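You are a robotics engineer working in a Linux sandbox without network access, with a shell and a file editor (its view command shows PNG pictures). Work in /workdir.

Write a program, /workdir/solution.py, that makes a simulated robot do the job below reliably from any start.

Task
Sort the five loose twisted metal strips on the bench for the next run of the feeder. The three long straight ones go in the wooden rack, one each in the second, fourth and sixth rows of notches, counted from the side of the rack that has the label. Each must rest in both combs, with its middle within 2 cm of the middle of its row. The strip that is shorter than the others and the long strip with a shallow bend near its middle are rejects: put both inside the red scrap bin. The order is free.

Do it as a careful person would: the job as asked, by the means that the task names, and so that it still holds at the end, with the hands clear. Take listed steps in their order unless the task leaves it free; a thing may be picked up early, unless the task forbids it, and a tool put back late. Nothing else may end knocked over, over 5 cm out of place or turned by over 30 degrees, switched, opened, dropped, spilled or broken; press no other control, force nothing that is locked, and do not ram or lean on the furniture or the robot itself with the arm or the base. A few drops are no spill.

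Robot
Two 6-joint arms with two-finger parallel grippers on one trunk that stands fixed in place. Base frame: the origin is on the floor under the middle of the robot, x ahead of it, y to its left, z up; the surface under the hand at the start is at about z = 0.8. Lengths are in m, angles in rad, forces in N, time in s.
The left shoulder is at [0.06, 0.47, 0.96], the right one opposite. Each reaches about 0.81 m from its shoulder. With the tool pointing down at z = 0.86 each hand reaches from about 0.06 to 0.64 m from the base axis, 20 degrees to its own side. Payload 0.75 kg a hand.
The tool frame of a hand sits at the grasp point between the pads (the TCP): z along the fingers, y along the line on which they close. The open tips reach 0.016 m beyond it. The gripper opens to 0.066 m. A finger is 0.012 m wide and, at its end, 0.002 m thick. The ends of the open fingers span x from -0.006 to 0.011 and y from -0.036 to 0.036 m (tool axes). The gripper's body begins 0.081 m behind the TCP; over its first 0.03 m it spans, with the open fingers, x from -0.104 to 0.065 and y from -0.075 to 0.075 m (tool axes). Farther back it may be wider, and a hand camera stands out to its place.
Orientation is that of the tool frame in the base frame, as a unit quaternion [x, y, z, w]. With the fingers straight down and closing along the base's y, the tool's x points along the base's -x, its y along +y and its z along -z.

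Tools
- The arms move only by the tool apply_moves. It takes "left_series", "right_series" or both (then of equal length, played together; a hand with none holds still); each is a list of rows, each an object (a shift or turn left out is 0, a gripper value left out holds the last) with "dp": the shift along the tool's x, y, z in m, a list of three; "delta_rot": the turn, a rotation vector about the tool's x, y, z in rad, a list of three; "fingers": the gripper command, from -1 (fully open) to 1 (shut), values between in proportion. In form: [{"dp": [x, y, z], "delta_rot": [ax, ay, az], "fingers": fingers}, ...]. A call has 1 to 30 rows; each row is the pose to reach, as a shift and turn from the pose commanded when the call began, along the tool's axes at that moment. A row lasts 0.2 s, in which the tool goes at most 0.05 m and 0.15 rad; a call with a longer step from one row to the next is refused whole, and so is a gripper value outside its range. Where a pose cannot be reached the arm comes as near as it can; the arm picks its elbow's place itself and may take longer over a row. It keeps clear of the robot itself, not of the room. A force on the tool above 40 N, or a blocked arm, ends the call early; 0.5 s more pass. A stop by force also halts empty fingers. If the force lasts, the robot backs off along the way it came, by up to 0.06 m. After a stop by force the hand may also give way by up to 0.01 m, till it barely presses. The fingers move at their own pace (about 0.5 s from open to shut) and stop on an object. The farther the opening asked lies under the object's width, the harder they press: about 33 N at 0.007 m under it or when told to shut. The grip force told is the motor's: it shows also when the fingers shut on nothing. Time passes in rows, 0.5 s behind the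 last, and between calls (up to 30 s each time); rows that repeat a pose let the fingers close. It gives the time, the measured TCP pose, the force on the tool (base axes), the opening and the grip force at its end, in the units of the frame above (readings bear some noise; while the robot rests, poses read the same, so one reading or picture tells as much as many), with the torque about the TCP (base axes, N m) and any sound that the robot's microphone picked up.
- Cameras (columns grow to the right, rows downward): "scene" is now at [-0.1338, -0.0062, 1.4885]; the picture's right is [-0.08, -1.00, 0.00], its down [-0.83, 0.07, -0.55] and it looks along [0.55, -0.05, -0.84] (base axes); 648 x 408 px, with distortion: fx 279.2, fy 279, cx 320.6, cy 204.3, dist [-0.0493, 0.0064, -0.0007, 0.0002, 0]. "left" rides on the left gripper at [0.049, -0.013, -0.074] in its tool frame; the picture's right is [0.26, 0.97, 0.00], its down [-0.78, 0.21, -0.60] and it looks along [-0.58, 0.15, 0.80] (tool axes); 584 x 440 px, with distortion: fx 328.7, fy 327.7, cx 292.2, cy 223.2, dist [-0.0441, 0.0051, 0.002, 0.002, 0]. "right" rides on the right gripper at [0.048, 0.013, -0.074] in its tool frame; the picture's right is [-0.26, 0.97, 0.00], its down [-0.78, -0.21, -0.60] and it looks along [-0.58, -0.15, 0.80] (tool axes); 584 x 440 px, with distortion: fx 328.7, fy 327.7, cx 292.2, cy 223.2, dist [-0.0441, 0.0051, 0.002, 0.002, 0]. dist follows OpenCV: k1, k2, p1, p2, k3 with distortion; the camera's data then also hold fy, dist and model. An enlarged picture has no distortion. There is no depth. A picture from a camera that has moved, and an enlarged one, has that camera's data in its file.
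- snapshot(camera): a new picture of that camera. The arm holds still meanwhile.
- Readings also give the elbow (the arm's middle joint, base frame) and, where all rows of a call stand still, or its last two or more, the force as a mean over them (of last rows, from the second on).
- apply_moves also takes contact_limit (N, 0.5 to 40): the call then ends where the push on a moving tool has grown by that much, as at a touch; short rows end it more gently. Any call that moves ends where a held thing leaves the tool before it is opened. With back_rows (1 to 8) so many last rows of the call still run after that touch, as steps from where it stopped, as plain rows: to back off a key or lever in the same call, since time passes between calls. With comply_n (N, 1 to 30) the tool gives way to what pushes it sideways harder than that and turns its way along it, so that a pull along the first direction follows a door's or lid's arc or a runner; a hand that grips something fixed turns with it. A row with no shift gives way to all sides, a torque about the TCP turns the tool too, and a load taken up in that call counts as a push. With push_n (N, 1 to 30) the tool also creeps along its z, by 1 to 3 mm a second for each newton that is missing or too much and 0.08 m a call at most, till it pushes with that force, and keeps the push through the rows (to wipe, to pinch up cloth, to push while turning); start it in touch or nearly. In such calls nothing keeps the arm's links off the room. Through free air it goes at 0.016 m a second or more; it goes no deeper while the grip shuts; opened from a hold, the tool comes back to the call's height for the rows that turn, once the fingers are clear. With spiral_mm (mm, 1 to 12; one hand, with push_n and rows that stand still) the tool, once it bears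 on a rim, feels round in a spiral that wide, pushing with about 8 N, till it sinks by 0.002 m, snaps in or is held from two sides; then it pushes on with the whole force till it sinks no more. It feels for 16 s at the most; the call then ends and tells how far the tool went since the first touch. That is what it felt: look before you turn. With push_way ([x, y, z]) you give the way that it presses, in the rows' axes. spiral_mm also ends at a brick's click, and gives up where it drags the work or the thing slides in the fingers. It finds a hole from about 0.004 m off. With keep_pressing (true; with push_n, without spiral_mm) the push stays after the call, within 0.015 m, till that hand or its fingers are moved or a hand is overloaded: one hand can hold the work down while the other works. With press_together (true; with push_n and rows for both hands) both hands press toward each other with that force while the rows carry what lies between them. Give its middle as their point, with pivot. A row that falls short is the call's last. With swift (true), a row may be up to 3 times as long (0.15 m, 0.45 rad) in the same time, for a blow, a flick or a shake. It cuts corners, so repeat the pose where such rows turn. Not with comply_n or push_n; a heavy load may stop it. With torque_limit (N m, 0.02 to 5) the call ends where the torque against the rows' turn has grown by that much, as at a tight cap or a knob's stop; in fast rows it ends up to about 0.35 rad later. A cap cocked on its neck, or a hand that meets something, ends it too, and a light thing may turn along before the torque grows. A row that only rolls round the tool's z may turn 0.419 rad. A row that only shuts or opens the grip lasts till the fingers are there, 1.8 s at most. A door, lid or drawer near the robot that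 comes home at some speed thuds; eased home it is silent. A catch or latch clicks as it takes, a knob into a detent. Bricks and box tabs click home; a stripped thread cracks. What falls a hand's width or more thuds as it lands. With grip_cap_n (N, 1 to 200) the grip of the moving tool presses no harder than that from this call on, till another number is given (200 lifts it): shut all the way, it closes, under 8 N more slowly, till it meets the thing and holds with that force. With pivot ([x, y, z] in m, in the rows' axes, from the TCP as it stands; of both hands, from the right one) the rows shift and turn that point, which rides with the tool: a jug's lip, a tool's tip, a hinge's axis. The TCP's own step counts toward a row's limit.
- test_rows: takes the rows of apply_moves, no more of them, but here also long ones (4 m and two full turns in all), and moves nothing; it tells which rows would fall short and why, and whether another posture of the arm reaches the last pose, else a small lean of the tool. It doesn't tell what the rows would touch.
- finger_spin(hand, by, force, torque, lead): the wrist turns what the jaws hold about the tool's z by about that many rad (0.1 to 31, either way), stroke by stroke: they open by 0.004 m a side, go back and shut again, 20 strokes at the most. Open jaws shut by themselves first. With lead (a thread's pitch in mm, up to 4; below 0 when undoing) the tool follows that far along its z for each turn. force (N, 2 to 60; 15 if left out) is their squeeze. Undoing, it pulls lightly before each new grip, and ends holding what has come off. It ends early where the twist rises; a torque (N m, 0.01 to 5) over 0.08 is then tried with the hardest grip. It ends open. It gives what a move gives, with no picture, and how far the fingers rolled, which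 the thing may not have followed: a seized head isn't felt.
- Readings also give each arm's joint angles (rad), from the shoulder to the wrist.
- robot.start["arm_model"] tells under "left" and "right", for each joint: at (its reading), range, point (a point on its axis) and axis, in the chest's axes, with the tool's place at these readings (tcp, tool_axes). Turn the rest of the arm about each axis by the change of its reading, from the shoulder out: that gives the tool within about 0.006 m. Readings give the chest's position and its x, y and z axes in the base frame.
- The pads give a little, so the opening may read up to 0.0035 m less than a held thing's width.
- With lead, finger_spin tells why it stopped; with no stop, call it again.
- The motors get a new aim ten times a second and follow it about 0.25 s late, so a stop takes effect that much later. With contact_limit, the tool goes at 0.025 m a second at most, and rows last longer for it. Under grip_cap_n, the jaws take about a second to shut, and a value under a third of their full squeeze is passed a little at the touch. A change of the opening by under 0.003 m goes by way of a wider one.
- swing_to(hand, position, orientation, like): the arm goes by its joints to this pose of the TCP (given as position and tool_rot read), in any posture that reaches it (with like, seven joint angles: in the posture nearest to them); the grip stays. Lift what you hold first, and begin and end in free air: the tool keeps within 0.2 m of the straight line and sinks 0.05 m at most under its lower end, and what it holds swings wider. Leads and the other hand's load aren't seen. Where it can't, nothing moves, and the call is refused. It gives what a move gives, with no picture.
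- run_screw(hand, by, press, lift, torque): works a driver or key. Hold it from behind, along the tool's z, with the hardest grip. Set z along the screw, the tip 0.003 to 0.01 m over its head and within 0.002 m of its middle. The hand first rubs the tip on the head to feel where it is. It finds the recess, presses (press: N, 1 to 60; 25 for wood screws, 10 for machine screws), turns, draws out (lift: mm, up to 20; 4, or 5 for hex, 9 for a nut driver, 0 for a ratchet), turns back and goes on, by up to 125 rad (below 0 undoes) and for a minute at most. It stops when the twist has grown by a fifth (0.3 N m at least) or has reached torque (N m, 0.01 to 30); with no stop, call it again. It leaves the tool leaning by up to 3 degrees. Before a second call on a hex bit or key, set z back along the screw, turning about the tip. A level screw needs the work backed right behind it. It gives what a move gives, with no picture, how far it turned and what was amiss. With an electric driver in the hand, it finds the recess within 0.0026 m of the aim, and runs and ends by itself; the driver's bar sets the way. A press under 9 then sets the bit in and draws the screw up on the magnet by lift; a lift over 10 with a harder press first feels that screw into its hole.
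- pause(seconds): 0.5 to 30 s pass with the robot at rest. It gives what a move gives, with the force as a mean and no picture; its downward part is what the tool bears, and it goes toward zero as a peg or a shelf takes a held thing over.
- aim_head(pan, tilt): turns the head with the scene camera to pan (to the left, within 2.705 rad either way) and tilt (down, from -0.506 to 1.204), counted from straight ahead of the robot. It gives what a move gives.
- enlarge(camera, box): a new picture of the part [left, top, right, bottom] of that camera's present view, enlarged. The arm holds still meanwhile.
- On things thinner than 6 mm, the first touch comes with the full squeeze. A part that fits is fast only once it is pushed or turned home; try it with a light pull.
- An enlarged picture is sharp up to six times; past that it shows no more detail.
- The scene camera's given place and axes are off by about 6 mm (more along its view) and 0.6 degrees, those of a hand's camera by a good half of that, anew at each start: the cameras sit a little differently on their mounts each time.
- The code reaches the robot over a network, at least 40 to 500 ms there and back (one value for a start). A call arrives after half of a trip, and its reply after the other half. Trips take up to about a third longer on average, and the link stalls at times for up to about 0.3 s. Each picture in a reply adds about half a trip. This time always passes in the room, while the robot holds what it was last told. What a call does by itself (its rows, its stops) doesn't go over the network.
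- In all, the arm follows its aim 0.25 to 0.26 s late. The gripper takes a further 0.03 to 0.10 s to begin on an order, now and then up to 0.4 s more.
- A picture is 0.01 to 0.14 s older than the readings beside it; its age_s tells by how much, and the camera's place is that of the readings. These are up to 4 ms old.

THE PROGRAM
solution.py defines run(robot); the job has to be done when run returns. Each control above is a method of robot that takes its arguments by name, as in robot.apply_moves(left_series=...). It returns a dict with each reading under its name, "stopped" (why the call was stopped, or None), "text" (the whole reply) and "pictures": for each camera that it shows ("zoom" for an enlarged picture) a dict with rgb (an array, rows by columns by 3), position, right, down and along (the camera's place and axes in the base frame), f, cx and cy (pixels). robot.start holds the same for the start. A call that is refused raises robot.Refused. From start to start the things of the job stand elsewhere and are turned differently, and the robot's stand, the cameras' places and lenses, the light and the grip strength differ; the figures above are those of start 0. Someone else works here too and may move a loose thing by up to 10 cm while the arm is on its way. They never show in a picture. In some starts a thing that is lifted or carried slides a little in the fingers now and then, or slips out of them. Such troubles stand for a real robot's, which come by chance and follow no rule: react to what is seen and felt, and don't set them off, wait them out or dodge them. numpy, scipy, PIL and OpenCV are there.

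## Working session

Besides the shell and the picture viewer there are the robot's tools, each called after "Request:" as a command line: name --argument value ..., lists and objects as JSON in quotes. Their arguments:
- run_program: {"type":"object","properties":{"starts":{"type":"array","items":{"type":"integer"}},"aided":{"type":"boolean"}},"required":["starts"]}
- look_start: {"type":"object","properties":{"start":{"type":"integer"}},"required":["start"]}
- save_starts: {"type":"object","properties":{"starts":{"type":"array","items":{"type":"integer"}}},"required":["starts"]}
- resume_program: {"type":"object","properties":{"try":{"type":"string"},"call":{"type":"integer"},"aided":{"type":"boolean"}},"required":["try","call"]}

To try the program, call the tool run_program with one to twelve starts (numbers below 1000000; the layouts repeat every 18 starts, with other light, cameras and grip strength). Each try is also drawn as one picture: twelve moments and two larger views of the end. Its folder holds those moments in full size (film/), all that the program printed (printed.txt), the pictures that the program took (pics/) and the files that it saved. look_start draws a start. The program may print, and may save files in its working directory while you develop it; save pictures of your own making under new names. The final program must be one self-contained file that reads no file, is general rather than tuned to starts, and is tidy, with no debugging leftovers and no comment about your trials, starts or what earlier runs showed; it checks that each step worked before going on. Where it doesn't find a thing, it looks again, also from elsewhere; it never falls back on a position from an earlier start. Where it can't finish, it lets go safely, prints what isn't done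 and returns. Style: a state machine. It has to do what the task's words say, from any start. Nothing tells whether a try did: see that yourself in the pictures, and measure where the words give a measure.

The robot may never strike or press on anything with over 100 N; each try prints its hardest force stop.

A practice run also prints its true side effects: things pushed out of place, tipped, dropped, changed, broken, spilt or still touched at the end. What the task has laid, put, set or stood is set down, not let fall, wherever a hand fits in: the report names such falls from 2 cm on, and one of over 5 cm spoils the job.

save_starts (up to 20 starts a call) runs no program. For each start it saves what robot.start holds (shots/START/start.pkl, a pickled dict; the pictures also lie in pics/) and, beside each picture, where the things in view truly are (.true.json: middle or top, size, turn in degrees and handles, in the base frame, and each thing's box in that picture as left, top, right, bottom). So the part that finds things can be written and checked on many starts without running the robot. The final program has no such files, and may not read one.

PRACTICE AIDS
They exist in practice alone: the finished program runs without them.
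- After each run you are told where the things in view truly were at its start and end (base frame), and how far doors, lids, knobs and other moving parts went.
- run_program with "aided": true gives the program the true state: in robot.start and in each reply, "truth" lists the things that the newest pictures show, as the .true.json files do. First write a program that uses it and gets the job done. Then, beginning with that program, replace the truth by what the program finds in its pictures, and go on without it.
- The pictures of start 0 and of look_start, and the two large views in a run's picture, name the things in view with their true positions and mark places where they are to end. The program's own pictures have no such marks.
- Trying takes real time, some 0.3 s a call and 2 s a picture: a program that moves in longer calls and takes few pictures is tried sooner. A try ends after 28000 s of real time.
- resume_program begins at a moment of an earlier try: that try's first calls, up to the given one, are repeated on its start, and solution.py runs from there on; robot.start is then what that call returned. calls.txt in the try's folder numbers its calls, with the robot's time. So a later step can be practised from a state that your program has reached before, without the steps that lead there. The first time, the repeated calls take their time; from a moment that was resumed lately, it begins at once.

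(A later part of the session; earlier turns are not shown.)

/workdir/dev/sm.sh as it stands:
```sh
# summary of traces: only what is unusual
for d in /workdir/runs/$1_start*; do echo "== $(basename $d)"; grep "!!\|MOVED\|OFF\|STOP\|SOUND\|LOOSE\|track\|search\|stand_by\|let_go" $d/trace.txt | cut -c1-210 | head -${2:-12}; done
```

Request:
run_program --starts '[101,505,1111,1212,808,909]' --aided true

```text
start 101: the program ran to its end; ended at 518 s after 248 calls; force stops 0; side effects: none; picture: runs/015_start101/film.png
truly, at the start (base frame, m): twisted metal strip middle [0.425, -0.325, 0.809], turned -90.0 degrees; sixth rack groove top [0.64, -0.28, 0.824], turned -90.0 degrees; twisted metal strip middle [0.332, -0.322, 0.809], turned -90.0 degrees; fourth rack groove top [0.58, -0.28, 0.824], turned -90.0 degrees; twisted metal strip middle [0.207, -0.275, 0.809], turned -90.0 degrees; second rack groove top [0.52, -0.28, 0.824], turned -90.0 degrees; short twisted strip middle [0.236, 0.197, 0.809], turned 98.0 degrees; red scrap bin middle [0.525, 0.129, 0.862], turned 1.0 degrees; bent twisted strip middle [0.373, 0.119, 0.809], turned 98.0 degrees; second tube brush tuft middle [0.471, 0.402, 0.814], slid to -0.0 (shut 0.0, open 0.002); first tube brush tuft middle [0.479, 0.402, 0.814], slid to -0.0 (shut 0.0, open 0.002); red emergency stop middle [0.628, 0.458, 0.892], slid to 0.0 (shut 0.0, open 0.008); third tube brush tuft middle [0.471, 0.402, 0.806], slid to -0.0 (shut 0.0, open 0.002); fourth tube brush tuft middle [0.479, 0.402, 0.806], slid to -0.0 (shut 0.0, open 0.002); black lift switch middle [0.628, 0.525, 0.876], turned to 0.0 degrees (shut 0.0, open 60.0); brass push rod middle [0.524, 0.55, 0.81], turned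 -89.0 degrees
truly, at the end (base frame, m): twisted metal strip middle [0.64, -0.28, 0.833], turned -90.0 degrees; sixth rack groove top [0.64, -0.28, 0.824], turned -90.0 degrees; twisted metal strip middle [0.581, -0.28, 0.833], turned -90.0 degrees; fourth rack groove top [0.58, -0.28, 0.824], turned -90.0 degrees; twisted metal strip middle [0.52, -0.282, 0.833], turned -90.0 degrees; second rack groove top [0.52, -0.28, 0.824], turned -90.0 degrees; short twisted strip middle [0.59, 0.128, 0.813], turned 89.0 degrees; red scrap bin middle [0.525, 0.129, 0.862], turned 1.0 degrees; bent twisted strip middle [0.562, 0.142, 0.813], turned 87.0 degrees; second tube brush tuft middle [0.471, 0.402, 0.814], slid to -0.0 (shut 0.0, open 0.002); first tube brush tuft middle [0.479, 0.402, 0.814], slid to -0.0 (shut 0.0, open 0.002); third tube brush tuft middle [0.471, 0.402, 0.806], slid to -0.0 (shut 0.0, open 0.002); red emergency stop middle [0.628, 0.458, 0.892], slid to 0.0 (shut 0.0, open 0.008); brass push rod middle [0.524, 0.55, 0.81], turned -89.0 degrees; black lift switch middle [0.628, 0.525, 0.876], turned to 0.0 degrees (shut 0.0, open 60.0); pliers middle [0.571, -0.533, 0.808], turned 0.0 degrees
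truly, parts that move: second tube brush tuft slides from 0 (shut) to 2 (open) mm: -0 at the start, -0 to -0 on the way, -0 at the end; first tube brush tuft slides from 0 (shut) to 2 (open) mm: -0 at the start, -0 to -0 on the way, -0 at the end; red emergency stop slides from 0 (shut) to 8 (open) mm: 0 at the start, 0 to 0 on the way, 0 at the end; third tube brush tuft slides from 0 (shut) to 2 (open) mm: -0 at the start, -0 to -0 on the way, -0 at the end; fourth tube brush tuft slides from 0 (shut) to 2 (open) mm: -0 at the start, -0 to -0 on the way, -0 at the end; black lift switch turns from 0 (shut) to 60 (open) degrees: 0 at the start, 0 to 0 on the way, 0 at the end; black pusher bar slides from 0 (shut) to 68 (open) mm: 0 at the start, 0 to 0 on the way, 0 at the end; green feed button slides from 0 (shut) to 5 (open) mm: -0 at the start, -0 to -0 on the way, -0 at the end
Done: three strips are racked, two are in the bin.
picks 5 time 513.4

start 505: the program ran to its end; ended at 505 s after 241 calls; force stops 0; side effects: none; picture: runs/015_start505/film.png
truly, at the start (base frame, m): twisted metal strip middle [0.443, -0.334, 0.809], turned -90.0 degrees; sixth rack groove top [0.64, -0.28, 0.824], turned -90.0 degrees; twisted metal strip middle [0.338, -0.329, 0.809], turned -90.0 degrees; fourth rack groove top [0.58, -0.28, 0.824], turned -90.0 degrees; twisted metal strip middle [0.231, -0.327, 0.809], turned -90.0 degrees; second rack groove top [0.52, -0.28, 0.824], turned -90.0 degrees; short twisted strip middle [0.262, 0.222, 0.809], turned 95.0 degrees; red scrap bin middle [0.522, 0.084, 0.862], turned -170.0 degrees; bent twisted strip middle [0.379, 0.12, 0.809], turned -90.0 degrees; second tube brush tuft middle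 [0.471, 0.402, 0.814], slid to -0.0 (shut 0.0, open 0.002); first tube brush tuft middle [0.479, 0.402, 0.814], slid to -0.0 (shut 0.0, open 0.002); third tube brush tuft middle [0.471, 0.402, 0.806], slid to -0.0 (shut 0.0, open 0.002); red emergency stop middle [0.628, 0.458, 0.892], slid to 0.0 (shut 0.0, open 0.008); brass push rod middle [0.524, 0.55, 0.81], turned -89.0 degrees; black lift switch middle [0.628, 0.525, 0.876], turned to 0.0 degrees (shut 0.0, open 60.0); wooden strip rack middle [0.565, -0.28, 0.816], turned -90.0 degrees
truly, at the end (base frame, m): twisted metal strip middle [0.64, -0.279, 0.833], turned -90.0 degrees; sixth rack groove top [0.64, -0.28, 0.824], turned -90.0 degrees; twisted metal strip middle [0.579, -0.283, 0.833], turned -90.0 degrees; fourth rack groove top [0.58, -0.28, 0.824], turned -90.0 degrees; twisted metal strip middle [0.519, -0.278, 0.833], turned -90.0 degrees; second rack groove top [0.52, -0.28, 0.824], turned -90.0 degrees; short twisted strip middle [0.543, 0.129, 0.813], turned 92.0 degrees; red scrap bin middle [0.522, 0.084, 0.862], turned -170.0 degrees; bent twisted strip middle [0.514, 0.09, 0.813], turned -83.0 degrees; second tube brush tuft middle [0.471, 0.402, 0.814], slid to -0.0 (shut 0.0, open 0.002); first tube brush tuft middle [0.479, 0.402, 0.814], slid to -0.0 (shut 0.0, open 0.002); third tube brush tuft middle [0.471, 0.402, 0.806], slid to -0.0 (shut 0.0, open 0.002); fourth tube brush tuft middle [0.479, 0.402, 0.806], slid to -0.0 (shut 0.0, open 0.002); red emergency stop middle [0.628, 0.458, 0.892], slid to 0.0 (shut 0.0, open 0.008); brass push rod middle [0.524, 0.55, 0.81], turned -89.0 degrees; pliers middle [0.571, -0.533, 0.808], turned 0.0 degrees
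truly, parts that move: second tube brush tuft slides from 0 (shut) to 2 (open) mm: -0 at the start, -0 to -0 on the way, -0 at the end; first tube brush tuft slides from 0 (shut) to 2 (open) mm: -0 at the start, -0 to -0 on the way, -0 at the end; third tube brush tuft slides from 0 (shut) to 2 (open) mm: -0 at the start, -0 to -0 on the way, -0 at the end; red emergency stop slides from 0 (shut) to 8 (open) mm: 0 at the start, 0 to 0 on the way, 0 at the end; black lift switch turns from 0 (shut) to 60 (open) degrees: 0 at the start, 0 to 0 on the way, 0 at the end; black pusher bar slides from 0 (shut) to 68 (open) mm: 0 at the start, 0 to 0 on the way, 0 at the end; green feed button slides from 0 (shut) to 5 (open) mm: -0 at the start, -0 to -0 on the way, -0 at the end; wooden strip lift slides from 0 (shut) to 50 (open) mm: -0 at the start, -0 to -0 on the way, -0 at the end
Done: three strips are racked, two are in the bin.
picks 5 time 500.3

start 1111: the program ran to its end; ended at 766 s after 304 calls; force stops 0; side effects: none; picture: runs/015_start1111/film.png
truly, at the start (base frame, m): twisted metal strip middle [0.435, -0.378, 0.809], turned -90.0 degrees; sixth rack groove top [0.64, -0.33, 0.824], turned -90.0 degrees; twisted metal strip middle [0.362, -0.378, 0.809], turned -90.0 degrees; fourth rack groove top [0.58, -0.33, 0.824], turned -90.0 degrees; twisted metal strip middle [0.213, -0.349, 0.809], turned -90.0 degrees; second rack groove top [0.52, -0.33, 0.824], turned -90.0 degrees; short twisted strip middle [0.262, 0.002, 0.809], turned -112.0 degrees; red scrap bin middle [0.52, 0.07, 0.862], turned 0.0 degrees; bent twisted strip middle [0.368, 0.064, 0.809], turned -84.0 degrees; second tube brush tuft middle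 [0.471, 0.352, 0.814], slid to -0.0 (shut 0.0, open 0.002); first tube brush tuft middle [0.479, 0.352, 0.814], slid to -0.0 (shut 0.0, open 0.002); third tube brush tuft middle [0.471, 0.352, 0.806], slid to -0.0 (shut 0.0, open 0.002); brass push rod middle [0.524, 0.5, 0.81], turned -89.0 degrees; red emergency stop middle [0.628, 0.408, 0.892], slid to 0.0 (shut 0.0, open 0.008); black lift switch middle [0.628, 0.475, 0.876], turned to 0.0 degrees (shut 0.0, open 60.0); green feed button middle [0.628, 0.54, 0.87], slid to -0.0 (shut 0.0, open 0.005)
truly, at the end (base frame, m): twisted metal strip middle [0.639, -0.329, 0.833], turned -90.0 degrees; sixth rack groove top [0.64, -0.33, 0.824], turned -90.0 degrees; twisted metal strip middle [0.579, -0.331, 0.833], turned -90.0 degrees; fourth rack groove top [0.58, -0.33, 0.824], turned -90.0 degrees; twisted metal strip middle [0.519, -0.33, 0.833], turned -90.0 degrees; second rack groove top [0.52, -0.33, 0.824], turned -90.0 degrees; short twisted strip middle [0.573, 0.11, 0.813], turned -92.0 degrees; red scrap bin middle [0.52, 0.07, 0.862], turned 0.0 degrees; bent twisted strip middle [0.573, 0.08, 0.819], turned -86.0 degrees; second tube brush tuft middle [0.471, 0.352, 0.814], slid to -0.0 (shut 0.0, open 0.002); first tube brush tuft middle [0.479, 0.352, 0.814], slid to -0.0 (shut 0.0, open 0.002); third tube brush tuft middle [0.471, 0.352, 0.806], slid to -0.0 (shut 0.0, open 0.002); brass push rod middle [0.524, 0.5, 0.81], turned -89.0 degrees; red emergency stop middle [0.628, 0.408, 0.892], slid to 0.0 (shut 0.0, open 0.008); black lift switch middle [0.628, 0.475, 0.876], turned to 0.0 degrees (shut 0.0, open 60.0); green feed button middle [0.628, 0.54, 0.87], slid to -0.0 (shut 0.0, open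 0.005)
truly, parts that move: second tube brush tuft slides from 0 (shut) to 2 (open) mm: -0 at the start, -0 to -0 on the way, -0 at the end; first tube brush tuft slides from 0 (shut) to 2 (open) mm: -0 at the start, -0 to -0 on the way, -0 at the end; third tube brush tuft slides from 0 (shut) to 2 (open) mm: -0 at the start, -0 to -0 on the way, -0 at the end; red emergency stop slides from 0 (shut) to 8 (open) mm: 0 at the start, 0 to 0 on the way, 0 at the end; black lift switch turns from 0 (shut) to 60 (open) degrees: 0 at the start, 0 to 0 on the way, 0 at the end; green feed button slides from 0 (shut) to 5 (open) mm: -0 at the start, -0 to -0 on the way, -0 at the end; black pusher bar slides from 0 (shut) to 68 (open) mm: 0 at the start, 0 to 0 on the way, 0 at the end; wooden strip lift slides from 0 (shut) to 50 (open) mm: -0 at the start, -0 to -0 on the way, -0 at the end
Not done: the count of strips seen in the bin is 1, not 2.
picks 5 time 765.3

start 1212: the program ran to its end; ended at 555 s after 235 calls; force stops 0; side effects: none; picture: runs/015_start1212/film.png
truly, at the start (base frame, m): twisted metal strip middle [0.431, -0.325, 0.809], turned -90.0 degrees; sixth rack groove top [0.64, -0.28, 0.824], turned -90.0 degrees; twisted metal strip middle [0.328, -0.314, 0.809], turned -90.0 degrees; fourth rack groove top [0.58, -0.28, 0.824], turned -90.0 degrees; twisted metal strip middle [0.231, -0.302, 0.809], turned -90.0 degrees; second rack groove top [0.52, -0.28, 0.824], turned -90.0 degrees; short twisted strip middle [0.265, 0.236, 0.809], turned -99.0 degrees; red scrap bin middle [0.52, 0.12, 0.862], turned 0.0 degrees; bent twisted strip middle [0.379, 0.12, 0.809], turned -90.0 degrees; wooden strip rack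 middle [0.565, -0.28, 0.816], turned -90.0 degrees; pliers middle [0.571, -0.533, 0.808], turned 0.0 degrees
truly, at the end (base frame, m): twisted metal strip middle [0.64, -0.279, 0.833], turned -90.0 degrees; sixth rack groove top [0.64, -0.28, 0.824], turned -90.0 degrees; twisted metal strip middle [0.58, -0.28, 0.833], turned -90.0 degrees; fourth rack groove top [0.58, -0.28, 0.824], turned -90.0 degrees; twisted metal strip middle [0.519, -0.28, 0.833], turned -90.0 degrees; second rack groove top [0.52, -0.28, 0.824], turned -90.0 degrees; short twisted strip middle [0.586, 0.162, 0.813], turned -90.0 degrees; red scrap bin middle [0.52, 0.12, 0.862], turned 0.0 degrees; bent twisted strip middle [0.571, 0.129, 0.813], turned -92.0 degrees; second tube brush tuft middle [0.471, 0.402, 0.814], slid to -0.0 (shut 0.0, open 0.002); first tube brush tuft middle [0.479, 0.402, 0.814], slid to -0.0 (shut 0.0, open 0.002); third tube brush tuft middle [0.471, 0.402, 0.806], slid to -0.0 (shut 0.0, open 0.002); red emergency stop middle [0.628, 0.458, 0.892], slid to 0.0 (shut 0.0, open 0.008); brass push rod middle [0.524, 0.55, 0.81], turned -89.0 degrees; black lift switch middle [0.628, 0.525, 0.876], turned to 0.0 degrees (shut 0.0, open 60.0); pliers middle [0.571, -0.533, 0.808], turned 0.0 degrees
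truly, parts that move: second tube brush tuft slides from 0 (shut) to 2 (open) mm: -0 at the start, -0 to -0 on the way, -0 at the end; third tube brush tuft slides from 0 (shut) to 2 (open) mm: -0 at the start, -0 to -0 on the way, -0 at the end; red emergency stop slides from 0 (shut) to 8 (open) mm: 0 at the start, 0 to 0 on the way, 0 at the end; black lift switch turns from 0 (shut) to 60 (open) degrees: 0 at the start, 0 to 0 on the way, 0 at the end; green feed button slides from 0 (shut) to 5 (open) mm: -0 at the start, -0 to -0 on the way, -0 at the end; first tube brush tuft slides from 0 (shut) to 2 (open) mm: -0 at the start, -0 to -0 on the way, -0 at the end; fourth tube brush tuft slides from 0 (shut) to 2 (open) mm: -0 at the start, -0 to -0 on the way, -0 at the end; wooden strip lift slides from 0 (shut) to 50 (open) mm: -0 at the start, -0 to -0 on the way, -0 at the end
Done: three strips are racked, two are in the bin.
picks 5 time 548.8

start 808: the program ran to its end; ended at 564 s after 247 calls; force stops 0; side effects: none; picture: runs/015_start808/film.png
truly, at the start (base frame, m): twisted metal strip middle [0.475, -0.378, 0.809], turned -90.0 degrees; sixth rack groove top [0.69, -0.33, 0.824], turned -90.0 degrees; twisted metal strip middle [0.361, -0.383, 0.809], turned -90.0 degrees; fourth rack groove top [0.63, -0.33, 0.824], turned -90.0 degrees; twisted metal strip middle [0.293, -0.379, 0.809], turned -90.0 degrees; second rack groove top [0.57, -0.33, 0.824], turned -90.0 degrees; short twisted strip middle [0.293, 0.028, 0.809], turned -98.0 degrees; red scrap bin middle [0.57, 0.07, 0.862], turned 0.0 degrees; bent twisted strip middle [0.408, 0.079, 0.809], turned -93.0 degrees; second tube brush tuft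 middle [0.521, 0.352, 0.814], slid to -0.0 (shut 0.0, open 0.002); first tube brush tuft middle [0.529, 0.352, 0.814], slid to -0.0 (shut 0.0, open 0.002); third tube brush tuft middle [0.521, 0.352, 0.806], slid to -0.0 (shut 0.0, open 0.002); brass push rod middle [0.574, 0.5, 0.81], turned -89.0 degrees; red emergency stop middle [0.678, 0.408, 0.892], slid to 0.0 (shut 0.0, open 0.008); black lift switch middle [0.678, 0.475, 0.876], turned to 0.0 degrees (shut 0.0, open 60.0); green feed button middle [0.678, 0.54, 0.87], slid to -0.0 (shut 0.0, open 0.005)
truly, at the end (base frame, m): twisted metal strip middle [0.69, -0.329, 0.833], turned -90.0 degrees; sixth rack groove top [0.69, -0.33, 0.824], turned -90.0 degrees; twisted metal strip middle [0.629, -0.329, 0.833], turned -90.0 degrees; fourth rack groove top [0.63, -0.33, 0.824], turned -90.0 degrees; twisted metal strip middle [0.571, -0.329, 0.833], turned -90.0 degrees; second rack groove top [0.57, -0.33, 0.824], turned -90.0 degrees; short twisted strip middle [0.637, 0.111, 0.813], turned -90.0 degrees; red scrap bin middle [0.57, 0.07, 0.862], turned 0.0 degrees; bent twisted strip middle [0.623, 0.08, 0.813], turned -93.0 degrees; second tube brush tuft middle [0.521, 0.352, 0.814], slid to -0.0 (shut 0.0, open 0.002); first tube brush tuft middle [0.529, 0.352, 0.814], slid to -0.0 (shut 0.0, open 0.002); third tube brush tuft middle [0.521, 0.352, 0.806], slid to -0.0 (shut 0.0, open 0.002); marker pen middle [0.34, 0.75, 0.809], turned -90.0 degrees; brass push rod middle [0.574, 0.5, 0.81], turned -89.0 degrees
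truly, parts that move: second tube brush tuft slides from 0 (shut) to 2 (open) mm: -0 at the start, -0 to -0 on the way, -0 at the end; first tube brush tuft slides from 0 (shut) to 2 (open) mm: -0 at the start, -0 to -0 on the way, -0 at the end; third tube brush tuft slides from 0 (shut) to 2 (open) mm: -0 at the start, -0 to -0 on the way, -0 at the end; red emergency stop slides from 0 (shut) to 8 (open) mm: 0 at the start, 0 to 0 on the way, 0 at the end; black lift switch turns from 0 (shut) to 60 (open) degrees: 0 at the start, 0 to 0 on the way, 0 at the end; green feed button slides from 0 (shut) to 5 (open) mm: -0 at the start, -0 to -0 on the way, -0 at the end; black pusher bar slides from 0 (shut) to 68 (open) mm: 0 at the start, 0 to 0 on the way, 0 at the end; fourth tube brush tuft slides from 0 (shut) to 2 (open) mm: -0 at the start, -0 to -0 on the way, -0 at the end
Done: three strips are racked, two are in the bin.
picks 5 time 557.7

start 909: the program ran to its end; ended at 620 s after 283 calls; force stops 2, the hardest at 53 N; side effects: none; picture: runs/015_start909/film.png
truly, at the start (base frame, m): twisted metal strip middle [0.474, -0.33, 0.809], turned -90.0 degrees; sixth rack groove top [0.69, -0.28, 0.824], turned -90.0 degrees; twisted metal strip middle [0.364, -0.326, 0.809], turned -90.0 degrees; fourth rack groove top [0.63, -0.28, 0.824], turned -90.0 degrees; twisted metal strip middle [0.304, -0.313, 0.809], turned -90.0 degrees; second rack groove top [0.57, -0.28, 0.824], turned -90.0 degrees; short twisted strip middle [0.275, 0.195, 0.809], turned 102.0 degrees; red scrap bin middle [0.587, 0.127, 0.862], turned 164.0 degrees; bent twisted strip middle [0.406, 0.089, 0.809], turned 82.0 degrees
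truly, at the end (base frame, m): twisted metal strip middle [0.689, -0.282, 0.833], turned -90.0 degrees; sixth rack groove top [0.69, -0.28, 0.824], turned -90.0 degrees; twisted metal strip middle [0.63, -0.28, 0.833], turned -90.0 degrees; fourth rack groove top [0.63, -0.28, 0.824], turned -90.0 degrees; twisted metal strip middle [0.57, -0.28, 0.833], turned -90.0 degrees; second rack groove top [0.57, -0.28, 0.824], turned -90.0 degrees; short twisted strip middle [0.64, 0.111, 0.813], turned 75.0 degrees; red scrap bin middle [0.584, 0.127, 0.862], turned 164.0 degrees; bent twisted strip middle [0.628, 0.127, 0.819], turned 76.0 degrees; second tube brush tuft middle [0.521, 0.402, 0.814], slid to -0.0 (shut 0.0, open 0.002); first tube brush tuft middle [0.529, 0.402, 0.814], slid to -0.0 (shut 0.0, open 0.002); third tube brush tuft middle [0.521, 0.402, 0.806], slid to -0.0 (shut 0.0, open 0.002)
truly, parts that move: first tube brush tuft slides from 0 (shut) to 2 (open) mm: -0 at the start, -0 to -0 on the way, -0 at the end; third tube brush tuft slides from 0 (shut) to 2 (open) mm: -0 at the start, -0 to -0 on the way, -0 at the end; second tube brush tuft slides from 0 (shut) to 2 (open) mm: -0 at the start, -0 to -0 on the way, -0 at the end; red emergency stop slides from 0 (shut) to 8 (open) mm: 0 at the start, 0 to 0 on the way, 0 at the end; black lift switch turns from 0 (shut) to 60 (open) degrees: 0 at the start, 0 to 0 on the way, 0 at the end; green feed button slides from 0 (shut) to 5 (open) mm: -0 at the start, -0 to -0 on the way, -0 at the end; fourth tube brush tuft slides from 0 (shut) to 2 (open) mm: -0 at the start, -0 to -0 on the way, -0 at the end; wooden strip lift slides from 0 (shut) to 50 (open) mm: -0 at the start, -0 to -0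 on the way, -0 at the end
lay: the left arm stopped: stopped in row 12 (left hand): the force on the tool passed its limit at 53 N (the readings are from after the stop); the commanded pose is now the measured one
lay: the left arm stopped: stopped in row 3 (left hand): the force on the tool passed its limit at 50 N (the readings are from after the stop); the commanded pose is now the measured one
Done: three strips are racked, two are in the bin.
picks 5 time 614.5
```

```bash
cd /workdir && sh dev/sm.sh 015; sed -n '/ben(.*BinGoal/,/survey/p' runs/015_start909/trace.txt | cut -c1-190; grep -h " lay " runs/015_*/trace.txt | grep -o "m0\.[0-9]*" | sort | tr '\n' ' '; grep "check_bin" runs/015_start1111/trace.txt
```

```text
== 015_start101
== 015_start1111
329 640s c15 search  R[6, 4, 2] B1 
364 765s c34 search  R[6, 4, 2] B1 
424 765s c0 search  R[6, 4, 2] B1 
== 015_start1212
== 015_start505
== 015_start808
== 015_start909
   STOP stopped in row 12 (left hand): the force on the tool passed its limit at 53 N (the readings are from after the stop); the commanded pose is now the measured one
119 230s c0 lay sho(271,193,811 y102.3 p-0) m0.49 Tbe(406,89,809 y82) !! the left arm stopped: stopped in row 12 (left hand): the force on the 
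   STOP stopped in row 3 (left hand): the force on the tool passed its limit at 50 N (the readings are from after the stop); the commanded pose is now the measured one
137 250s c0 lay sho(271,193,811 y102.3 p-0) m0.49 Tbe(406,89,809 y82) !! the left arm stopped: stopped in row 3 (left hand): the force on the t
154 287s c0 lay sho(636,111,815 y74.3 p-0) m0.45 Tsh(639,112,813 y74) BIN MOVED [-3.  0.  0.] 
   track Bin 0.0034018905181333243
176 302s c4 choose ben(412,86,809 y82.1 p-0) l BinGoal lean[  8 -15] h[17.2  1.8 14.8] y8 m0.41 Tbe(406,89,809 y82) 
176 323s c2 approach ben(412,86,811 y82.0 p0) l BinGoal lean[  6 -15] h[17.1  0.6 12.4] y2 m0.47 Tbe(406,89,809 y82) 
   end miss [0.4 0.4 0.2] [ 0.3 -0.1 -0.5] F [-12.9, 12.2, 2.5]
185 333s c0 grasp w7.2 h[17.6  0.8 12.6] y1.9 p14.4 
190 333s c2 lift w7.2 h[19.2  0.7 15. ] y3.8 p15.3 m0.44 ben(413,86,837 y80.5 p2) Tbe(407,91,837 y80) 
194 340s c0 carry  
195 340s c2 align w7.0 h[19.8  0.6 13.2] y4.8 p15.0 m0.55 ben(637,121,976 y73.2 p1) Tbe(632,124,973 y73) rel lean[ 25 -22] z837 
   end miss [-2.   0.2 -4.4] [0.1 0.3 0.4] F [7.5, -1.5, 5.2]
201 362s c0 lay ben(636,121,829 y74.8 p-0) m0.50 Tbe(628,127,819 y76) 
213 381s c7 check_bin sho(634,106,815 y74.6 p0) Tsh(640,111,813 y75) 
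218 381s c2 survey str(360,-329,809 y90.0 p0) str(471,-332,809 y90.1 p-0) str(300,-315,809 y90.0 p0) sho(652,270,815 y86.4 p-0) R[] B1 
m0.30 m0.31 m0.32 m0.34 m0.37 m0.37 m0.39 m0.40 m0.41 m0.43 m0.44 m0.44 m0.44 m0.44 m0.44 m0.45 m0.45 m0.46 m0.46 m0.48 m0.48 m0.48 m0.48 m0.49 m0.49 m0.49 m0.49 m0.50 m0.50 m0.50 m0.51 m0.54 119 232s c7 check_bin sho(570,110,813 y88.9 p0) Tsh(573,110,813 y89) 
167 332s c9 check_bin str(569,76,814 y94.6 p-0) Tbe(573,80,819 y94) 
```

```bash
cd /workdir && ls && wc -l src/* && cat dev/mk.sh && cat dev/harness.py && ls runs | tail -20
```

```text
__pycache__
bak
dev
pics
runs
shots
solution.py
src
start0
  122 src/a_geometry.py
  202 src/b_vision.py
  238 src/c_models.py
  232 src/d_strips.py
  228 src/e_arm.py
   93 src/f_calibration.py
  242 src/g_planner.py
  194 src/h_cell.py
  322 src/i_job.py
 1873 total
cd /workdir; if [ "$1" = final ]; then cat src/[a-z]_*.py > solution.py; else cat src/[a-z]_*.py dev/harness.py > solution.py; fi; python -m py_compile solution.py; python -m pyflakes solution.py 2>/dev/null

# ---- dev harness
import pickle as _pk, time as _tm, traceback as _tb, functools as _ft
np.set_printoptions(linewidth=200,suppress=True,precision=1)
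class Rec:
    def __init__(s, robot):
        s._r=robot; s.start=robot.start; s.Refused=robot.Refused; s.log=[('start',{},robot.start)]; s.truth=robot.start.get('truth'); s.t=0; s.f=open('trace.txt','w')
    def __getattr__(s,name):
        f=getattr(s._r,name)
        def call(**kw):
            r=f(**kw); s.log.append((name,kw,r)); s.t=r.get('time',s.t)
            if r.get('truth'): s.truth=r['truth']
            if r.get('stopped'): s.say('   STOP',r['stopped'])
            for k in r:
                if 'sound' in k and r[k]: s.say('   SOUND',r[k])
            return r
        return call
    def note(s,*a): s.log.append(('note',a,{}))
    def say(s,*a): print(*a,file=s.f,flush=True)
def _d(s):
    a=s.pose[:3,0]*np.sign(s.pose[1,0])
    return f"{s.kind[:3]}({s.middle[0]*1e3:.0f},{s.middle[1]*1e3:.0f},{s.middle[2]*1e3:.0f} y{np.degrees(np.arctan2(a[1],a[0])):.1f} p{np.degrees(a[2]):.0f})"
def _T(R,near=None):
    T=[t for t in R.truth or [] if 'twisted' in t['name']]
    if near is not None and T: T=[min(T,key=lambda t:np.linalg.norm(t['centre']-near))]
    return ' '.join(f"T{t['name'][:2]}({t['centre'][0]*1e3:.0f},{t['centre'][1]*1e3:.0f},{t['centre'][2]*1e3:.0f} y{t['yaw']%180:.0f})" for t in T)
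def _rack(R):
    g=[t for t in R.truth or [] if 'fourth rack' in t['name']]
    if g: R.rk=np.r_[np.array(g[0]['top'][:2])*1e3,g[0]['yaw']]
    return R.__dict__.get('rk')
def run(robot):
    R=Rec(robot); last={}
    v0=Cell.view
    def view(c,viewer,picture):
        first=viewer not in c.tints; v=v0(c,viewer,picture)
        if not first: R.note('view',last.get('state'),v.pose,v.bench_tint,np.packbits(v.covered),viewer.tool() if viewer in c.arms else None,c.rack.place.copy() if c.rack else np.zeros(3),c.bin.place.copy() if c.bin else np.zeros(3),dict(truth=R.truth,strip=J.strip and dict(J.strip.__dict__),held=J.held and dict(J.held.__dict__),tool=J.arm and J.arm.tool()))
        return v
    Cell.view=view
    m0=Strip.match
    def match(s,vs): last['m']=m0(s,vs); return last['m']
    Strip.match=match
    mv0=Arm.move
    def move(a,pose,speed=0.012,learn=True):
        mv0(a,pose,speed,learn)
        if not learn: g=gap(pose,a.tool()); R.say('   end miss',g[:3]*1e3,np.degrees(g[3:]),'F',a.reply[a.hand+'_force'])
    Arm.move=move
    t0=Cell.track
    def track(c,f,v,least=0.0):
        w=t0(c,f,v,least)
        if w is None or w>.0015: R.say('   track',type(f).__name__,w)
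        return w
    Cell.track=track
    def wrap(name):
        f=getattr(Job,name)
        @_ft.wraps(f)
        def g(j):
            last['state']=name; c=j.cell; r0=_rack(R); t=_tm.process_time(); n=len(R.log); err=''
            try: return f(j)
            except Exception as e: err='!! '+str(e)[:70]; raise
            finally:
                x=''
                if name=='check_bin': x=' '.join(map(_d,c.binned))+' '+' '.join(_T(R,s.middle) for s in c.binned)
                if name in('survey','search'): x=' '.join(map(_d,c.loose))+f' R{list(c.racked)} B{len(c.binned)}'
                if name=='calibrate' and R.truth:
                    T0={t['name']:t for t in R.start['truth']}
                    x=f"off rack {(carry(c.rack.pose,c.rack.seat(4))-T0['fourth rack groove']['top'])[:2]*1e3} bin {(c.bin.place[:2]-T0['red scrap bin']['centre'][:2])*1e3}"
                if name in('choose','approach') and j.grasp_pose is not None and j.goal and j.strip:
                    h=invert(j.grasp_pose)@j.strip.pose; x=f"{_d(j.strip)} {j.arm.hand[0]} {type(j.goal).__name__}{getattr(j.goal,'row','')} lean{np.int32(np.degrees(j.grasp_pose[:2,2]))} h{h[:3,3]*1e3} y{np.degrees(h[1,0]/h[0,0]):.0f} m{last.get('m',0):.2f} "+_T(R,j.strip.middle)
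                if name in('grasp','lift','align') and j.held:
                    h=j.held.pose; s=j.held.carried(j.arm.tool()); x=f"w{j.arm.opening*1e3:.1f} h{h[:3,3]*1e3} y{np.degrees(h[1,0]/h[0,0]):.1f} p{np.degrees(h[2,0]/h[0,0]):.1f}"
                    if name!='grasp': x+=f" m{last['m']:.2f} {_d(s)} {_T(R,s.middle)}"
                    if name=='align': x+=f" rel lean{np.int32(np.degrees(j.release_pose[:2,2]))} z{(j.release_pose@h)[2,3]*1e3:.0f}"
                if name=='lay': x=_d(j.strip)+f" m{last['m']:.2f} "+_T(R,j.strip.middle)
                if name=='inspect' and c.strips:
                    s=min(c.strips,key=lambda s:np.linalg.norm(s.middle-j.strip.middle)); x=f"{_d(s)} m{last['m']:.2f} {'LOOSE' if s in c.loose else 'ok'} {_T(R,s.middle)}"
                if name in('lift','align') and j.held and not err:
                    T=[t for t in R.truth or [] if 'twisted' in t['name']]; s=j.held.carried(j.arm.tool())
                    if T and min(np.linalg.norm(t['centre']-s.middle) for t in T)>.014: x+=' OFF'
                if name in('calibrate','lay','check_bin','survey','grasp'):
                    b=[np.r_[np.array(t['centre'][:2])*1e3,t['yaw']] for t in R.truth or [] if t['name']=='red scrap bin']
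                    if b:
                        if 'bin' in last and np.abs(b[0]-last['bin']).max()>2.5: x+=f" BIN MOVED {b[0]-last['bin']}"
                        last['bin']=b[0]
                r1=_rack(R)
                if r0 is not None and r1 is not None and np.abs(r1-r0).max()>1.5: x+=f' RACK MOVED {r1-r0}'
                R.say(f'{n} {R.t:.0f}s c{_tm.process_time()-t:.0f} {name}',x,err)
        setattr(Job,name,g)
    for n in 'locate calibrate survey choose approach grasp lift carry align stand_by lay inspect check_bin search recover rise let_go'.split(): wrap(n)
    J=Job.__new__(Job); J.strip=J.held=J.arm=None; J.__init__(R)
    try: J.run()
    except Exception: print(_tb.format_exc()[-1500:])
    finally: _pk.dump(R.log,open('log.pkl','wb')); print('picks',J.picks,'time',R.t)
013_start60
013_start79
014_start101
014_start1010
014_start1111
014_start1212
014_start202
014_start303
014_start404
014_start505
014_start606
014_start707
014_start808
014_start909
015_start101
015_start1111
015_start1212
015_start505
015_start808
015_start909
```

```bash
cd /workdir && cat src/i_job.py
```

```text
# ---------------------------------------------------------------- the state machine

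class Job:
    """Each state is a method that returns the next state. A Setback leads to recover."""

    HEAD_AIMS = [(-0.15, 0.8), (-0.1, 0.9), (-0.25, 0.75), (0.0, 0.8), (-0.15, 0.7)]
    MOST_STEPS, MOST_SETBACKS, MOST_PICKS, MOST_SEARCHES = 300, 20, 20, 2

    def __init__(self, robot):
        self.robot, self.cell = robot, Cell(robot)
        self.aims, self.calibrated = list(self.HEAD_AIMS), False
        self.setbacks = self.picks = self.searches = self.troubles_with_load = 0
        self.inspected, self.tried_grasps = [], []
        self.arm = self.strip = self.goal = self.ignored = self.grasp_pose = self.held = self.release_pose = None

    def run(self):
        state = self.locate
        for _ in range(self.MOST_STEPS):
            try:
                state = state()
            except (Setback, self.robot.Refused) as trouble:
                print(f"{state.__name__}: {trouble}")
                self.setbacks += 1
                state = self.recover
            if state is None or self.setbacks > self.MOST_SETBACKS:
                break
        self.finish()

    def locate(self):
        """Find rack and bin, with the head aimed differently each time."""
        cell, self.calibrated = self.cell, False
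        if not self.aims:
            return None
        for arm in cell.arms:
            cell.park(arm)
        cell.begin(*self.aims.pop(0))
        cell.rack, cell.bin = (cell.find_fixture(kind, view) for kind, view in zip((Rack, Bin), cell.tiles()))
        return self.calibrate

    def calibrate(self):
        cell = self.cell
        for arm, fixture, tile, distances, height in ((cell.right, cell.rack, cell.TILES[0], (0.2, 0.36), 0.94),
                                                      (cell.left, cell.bin, cell.TILES[1], (0.3, 0.5), 1.0)):
            worked = cell.calibrate(arm, fixture, distances, height)
            way = cell.track(fixture, cell.scene_view(tile), least=np.inf)
            if not worked or way is None or way > 0.004:
                raise Setback(f"the {arm.hand} arm's pictures do not agree with the scene camera's")
        self.calibrated = True
        return self.survey

    def survey(self):
        """With the arms out of the way, see what has moved and what is left to do."""
        cell = self.cell
        for arm in cell.arms:
            cell.park(arm)
        views = cell.tiles()
        if any(cell.track(fixture, view) is None for fixture, view in zip((cell.rack, cell.bin), views)):
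            return self.locate
        views = [view.without([cell.bin]) for view in views]
        cell.review(views)
        for order in (views, views[::-1]):
            for strip in cell.discover(order, BENCH_Z + 0.015):
                self.note(strip)
        return self.choose

    def note(self, strip):
        """Take in a strip that the scene camera has found, after a closer look."""
        for _ in range(3):
            guess, strip = strip, strip.measured([self.cell.scene_view(strip.surroundings)], Strip.NEARBY)
            if np.linalg.norm(strip.middle - guess.middle) < 0.015:
                break
        self.cell.loose.append(strip)

    def doubtful(self):
        """The loose strips that need a look from near by: they lie on something, or there are too many of their kind."""
        kinds = [strip.kind for strip in (*self.cell.loose, *self.cell.racked.values())]
        return [strip for strip in self.cell.loose
                if strip not in self.inspected and (strip.raised or kinds.count(strip.kind) > KINDS[strip.kind])]

    def choose(self):
        """Pick the next strip, the arm, the goal and the grasp."""
        cell = self.cell
        for self.strip in self.doubtful():
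            self.goal = None
            self.arm = cell.left if self.strip.middle[1] > -0.1 else cell.right
            return self.inspect
        if self.picks == self.MOST_PICKS:
            return None
        for self.strip, self.arm, self.goal, self.ignored in self.routes():
            self.grasp_pose = cell.planner(self.arm, self.ignored).grasp(self.strip, self.goal, self.staleness)
            if self.grasp_pose is not None:
                self.picks += 1
                return self.approach
        return self.search if cell.missing else None

    def routes(self):
        """Ways to go on, the best first: a strip, an arm, a goal and the strips that the fingers may touch."""
        cell = self.cell
        strips = sorted(cell.loose, key=lambda strip: (not strip.raised, list(KINDS).index(strip.kind), -strip.middle[0]))
        for direct, jostle in ((True, False), (False, False), (True, True), (False, True)):
            for strip in strips:
                goal = self.goal_for(strip) if direct else BenchGoal()
                for arm in cell.arms[::1 if strip.kind == "straight" else -1] if goal else ():
                    yield strip, arm, goal, cell.loose[:] if jostle else [strip]

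    def goal_for(self, strip):
        """The bin for a reject; else the farthest free row, or the nearest for a strip that lies on the rack."""
        rack = self.cell.rack
        if strip.kind != "straight":
            return BinGoal(self.cell.bin)
        rows = [row for row in ROWS if row not in self.cell.racked]
        if rack.surrounds(strip.middle):
            rows.sort(key=lambda row: abs(rack.seat(row)[0] - rack.local(strip.middle)[0]))
        return RowGoal(rack, rows[0]) if rows else None

    def staleness(self, tools):
        """A cost for grasps like those that were tried before."""
        return sum(8.0 * (np.linalg.norm(tools[:, :3, 3] - tried[:3, 3], axis=1) < 0.015) for tried in self.tried_grasps)

    def approach(self):
        """Come down on the strip in stages, and correct the grasp by a picture at each."""
        cell, arm = self.cell, self.arm
        for height, speed, tolerance, spread in ((0.05, 0.04, 0.01, Strip.NEARED), (0, 0.015, 0.002, Strip.STILL)):
            stage = shifted(backed(self.grasp_pose, 0.03), Z * height)
            cell.travel(arm, stage, speed)
            arm.settle(stage, tolerance)
            views = [cell.hand_view(arm)]
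            strip = self.strip.fitted(views, spread)
            cell.forget(self.strip)
            if strip.match(views) < Strip.LEAST_MATCH - 0.06:
                raise Setback("the strip is no longer where it was")
            self.grasp_pose = cell.planner(arm, self.ignored).grasps(strip, self.remoteness)[0][0]
            self.strip = strip
            cell.loose.append(strip)
            if height:
                arm.grip(Planner.OPENING)
        return self.grasp

    def remoteness(self, tools):
        """A cost for grasps unlike the chosen one."""
        return (excess(np.linalg.norm(tools[:, :3, 3] - self.grasp_pose[:3, 3], axis=1), 0.015, 0.001)
                + excess(np.linalg.norm(tools[:, :3, :3] - self.grasp_pose[:3, :3], axis=(1, 2)), 0.04, 0.01))

    def grasp(self):
        arm = self.arm
        self.tried_grasps.append(self.grasp_pose)
        arm.move(backed(self.grasp_pose, Planner.PINCH_HEIGHT), 0.008)
        arm.grip(Planner.PINCH)
        arm.move(self.grasp_pose, 0.003, learn=False)
        self.cell.forget(self.strip)
        held = self.strip.carried(invert(arm.tool()))
        arm.grip(0)
        if not (arm.holds and arm.opening > 0.0035):
            raise Setback("the fingers have no good hold of the strip")
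        self.held, self.troubles_with_load = held, 0
        arm.move(shifted(arm.tool(), Z * 0.03))
        return self.lift

    def check_grip(self):
        if not self.arm.holds:
            raise Setback("there is no strip in the fingers")

    def measure_load(self):
        """See how the strip sits in the fingers, and plan where to let go of it."""
        cell, arm = self.cell, self.arm
        self.check_grip()
        views = [cell.hand_view(arm)]
        strip = self.held.carried(arm.tool())
        views.append(cell.scene_view(strip.surroundings))
        pivot = carry(invert(self.held.pose), X * PAD_X)[0]
        found = strip.sought(views, Strip.HELD, 8, pivot)
        if min(found.match(views[:1]), found.match(views)) < Strip.GOOD_MATCH:
            found = max(found, strip.sought(views, Strip.SLIPPED, 24, pivot), key=lambda fit: fit.match(views))
        if found.match(views) < Strip.LEAST_MATCH:
            raise Setback("the strip in the fingers cannot be made out")
        self.held = found.with_ends(views, 0.03).carried(invert(arm.tool()))
        self.plan_release()

    def plan_release(self):
        tool = self.arm.tool()
        release = self.cell.planner(self.arm).release(self.held.carried(tool), tool, self.goal)
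        if not release:
            raise Setback("the strip cannot be laid down as it is held")
        self.release_pose = release[0]

    def lift(self):
        self.measure_load()
        return self.carry

    def carry(self):
        self.cell.travel(self.arm, shifted(self.release_pose, Z * self.goal.hover), 0.03, self.held.axis())
        return self.align

    def align(self):
        """Over the goal: check that it has not moved and that the strip has not slid."""
        cell, arm, fixture = self.cell, self.arm, self.goal.fixture
        if fixture:
            way = cell.track(fixture, cell.scene_view(cell.TILES[fixture is cell.bin]), least=0.003)
            if way is None or way > 0.003:
                return self.stand_by
        planned = self.release_pose
        self.measure_load()
        return self.lay if np.linalg.norm(gap(planned, self.release_pose)[:3]) < 0.02 else self.carry

    def stand_by(self):
        """The goal seems to have moved: get out of the scene camera's way and look at it."""
        cell, fixture = self.cell, self.goal.fixture
        self.arm.move(shifted(self.arm.tool(), Z * 0.03))
        cell.park(self.arm, self.held.axis())
        views = cell.tiles()
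        if cell.track(fixture, views[fixture is cell.bin]) is None:
            raise Setback("the goal is not in sight")
        self.plan_release()
        return self.carry

    def lay(self):
        arm, goal = self.arm, self.goal
        for height, tolerance in ((goal.hover, 0.003), (0.013, 0.0012)):
            arm.settle(shifted(self.release_pose, Z * height), tolerance)
        self.check_grip()
        views = [self.cell.hand_view(arm)]
        if self.held.carried(arm.tool()).fitted(views, Strip.STILL).match(views) < Strip.LEAST_MATCH:
            raise Setback("the strip has shifted in the fingers")
        arm.land(shifted(self.release_pose, -Z * goal.sink))
        self.strip, self.held = self.held.carried(arm.tool()), None
        self.cell.withdraw(arm, goal.opening)
        arm.grip(FULL_OPENING)
        if goal.fixture is self.cell.rack:
            self.cell.loose.append(self.strip)
            return self.inspect
        return self.check_bin if goal.fixture else self.survey

    def check_bin(self):
        """Count the strips in the bin afresh."""
        points = np.vstack([strip.axis(strip.stations(0.03)) for strip in (self.strip, *self.cell.binned)])
        self.cell.binned = []
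        self.cell.sweep(self.arm, points, [0.015], 4)
        return self.survey

    def inspect(self):
        """Look at a strip from near by, to tell how it lies."""
        cell, arm, strip, views = self.cell, self.arm, self.strip, []
        others = [other for other in cell.strips if other is not strip]
        for pose in cell.planner(arm, [strip]).lookouts(strip.axis(strip.stations(0.03)), 3):
            cell.travel(arm, pose)
            views.append(cell.hand_view(arm))
            cell.park(arm)
            cell.track(cell.rack, cell.scene_view(cell.TILES[0]))
            both = [view.without(others) for view in (*views, cell.scene_view(strip.surroundings))]
            found = strip.sought(both, Strip.LAID, 12)
            found = (found.with_ends(both, 0.04).fitted(both, Strip.STILL) if self.goal
                     else found.measured(both, Strip.NEARBY))
            if found.match(both[:-1]) > Strip.LEAST_MATCH - 0.04:
                cell.forget(strip)
                cell.file(found)
                self.inspected.append(found)
                return self.survey if self.goal else self.choose
        cell.forget(strip)
        raise Setback("the strip is not to be seen where it should lie")

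    def search(self):
        """Look with the hands' cameras for strips that the scene camera does not show."""
        cell = self.cell
        self.searches += 1
        if self.searches > self.MOST_SEARCHES:
            return None
        area = grid((-0.05, 0.05), np.linspace(-0.16, 0.16, 9), [0.02]).reshape(-1, 3)
        for arm, place in ((cell.left, cell.bin.pose), (cell.right, cell.rack.pose),
                           (cell.left, standing((0.33, 0.15, 0))), (cell.right, standing((0.33, -0.33, 0)))):
            cell.sweep(arm, carry(place, area), (0.015, 0.06, 0.12), 2 * self.searches)
        return self.survey

    def recover(self):
        """After a setback: back off, then go on with the load, set it down, or begin with a new survey."""
        for arm in self.cell.arms:
            if arm.stopped:
                arm.back_off()
        if not self.calibrated:
            return self.locate
        if self.held and self.arm.holds:
            self.troubles_with_load += 1
            if self.troubles_with_load > 2:
                self.goal = BenchGoal()
            return self.rise if self.troubles_with_load < 5 else self.let_go
        self.held = None
        if self.arm and self.arm.opening < Planner.OPENING - 0.005:
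            self.cell.withdraw(self.arm, Planner.OPENING)
        return self.survey

    def rise(self):
        """Take the load up above everything, to see it anew."""
        tool = self.arm.tool()
        self.arm.move(shifted(tool, Z * max(BENCH_Z + BIN_TOP + 0.04 - tool[2, 3], 0.01)))
        return self.lift

    def let_go(self):
        """Lower the load straight down onto whatever is under it, and open."""
        arm, load, self.held = self.arm, self.held.axis(), None
        lowest = shifted(arm.tool(), Z * (BENCH_Z + TIP_Z - arm.tool()[2, 3]))
        rise = self.cell.planner(arm).lifts(lowest[None], Planner.OPENING, [0.004], load)[0, 0]
        arm.move(shifted(lowest, Z * (rise + 0.003)))
        return self.recover

    def finish(self):
        """Leave the hands empty and clear, and tell what is not done."""
        cell = self.cell
        steps = [self.let_go] if self.held and self.arm.holds else []
        for step in (*steps, self.recover, lambda: cell.park(cell.right), lambda: cell.park(cell.left)):
            try:
                step()
            except (Setback, self.robot.Refused) as trouble:
                print(f"finish: {trouble}")
        left = [f"no strip is known to rest in row {row}" for row in sorted(ROWS) if row not in cell.racked]
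        if len(cell.binned) != 2:
            left.append(f"the count of strips seen in the bin is {len(cell.binned)}, not 2")
        print("Not done: " + "; ".join(left) + "." if left else "Done: three strips are racked, two are in the bin.")


def run(robot):
    Job(robot).run()
```

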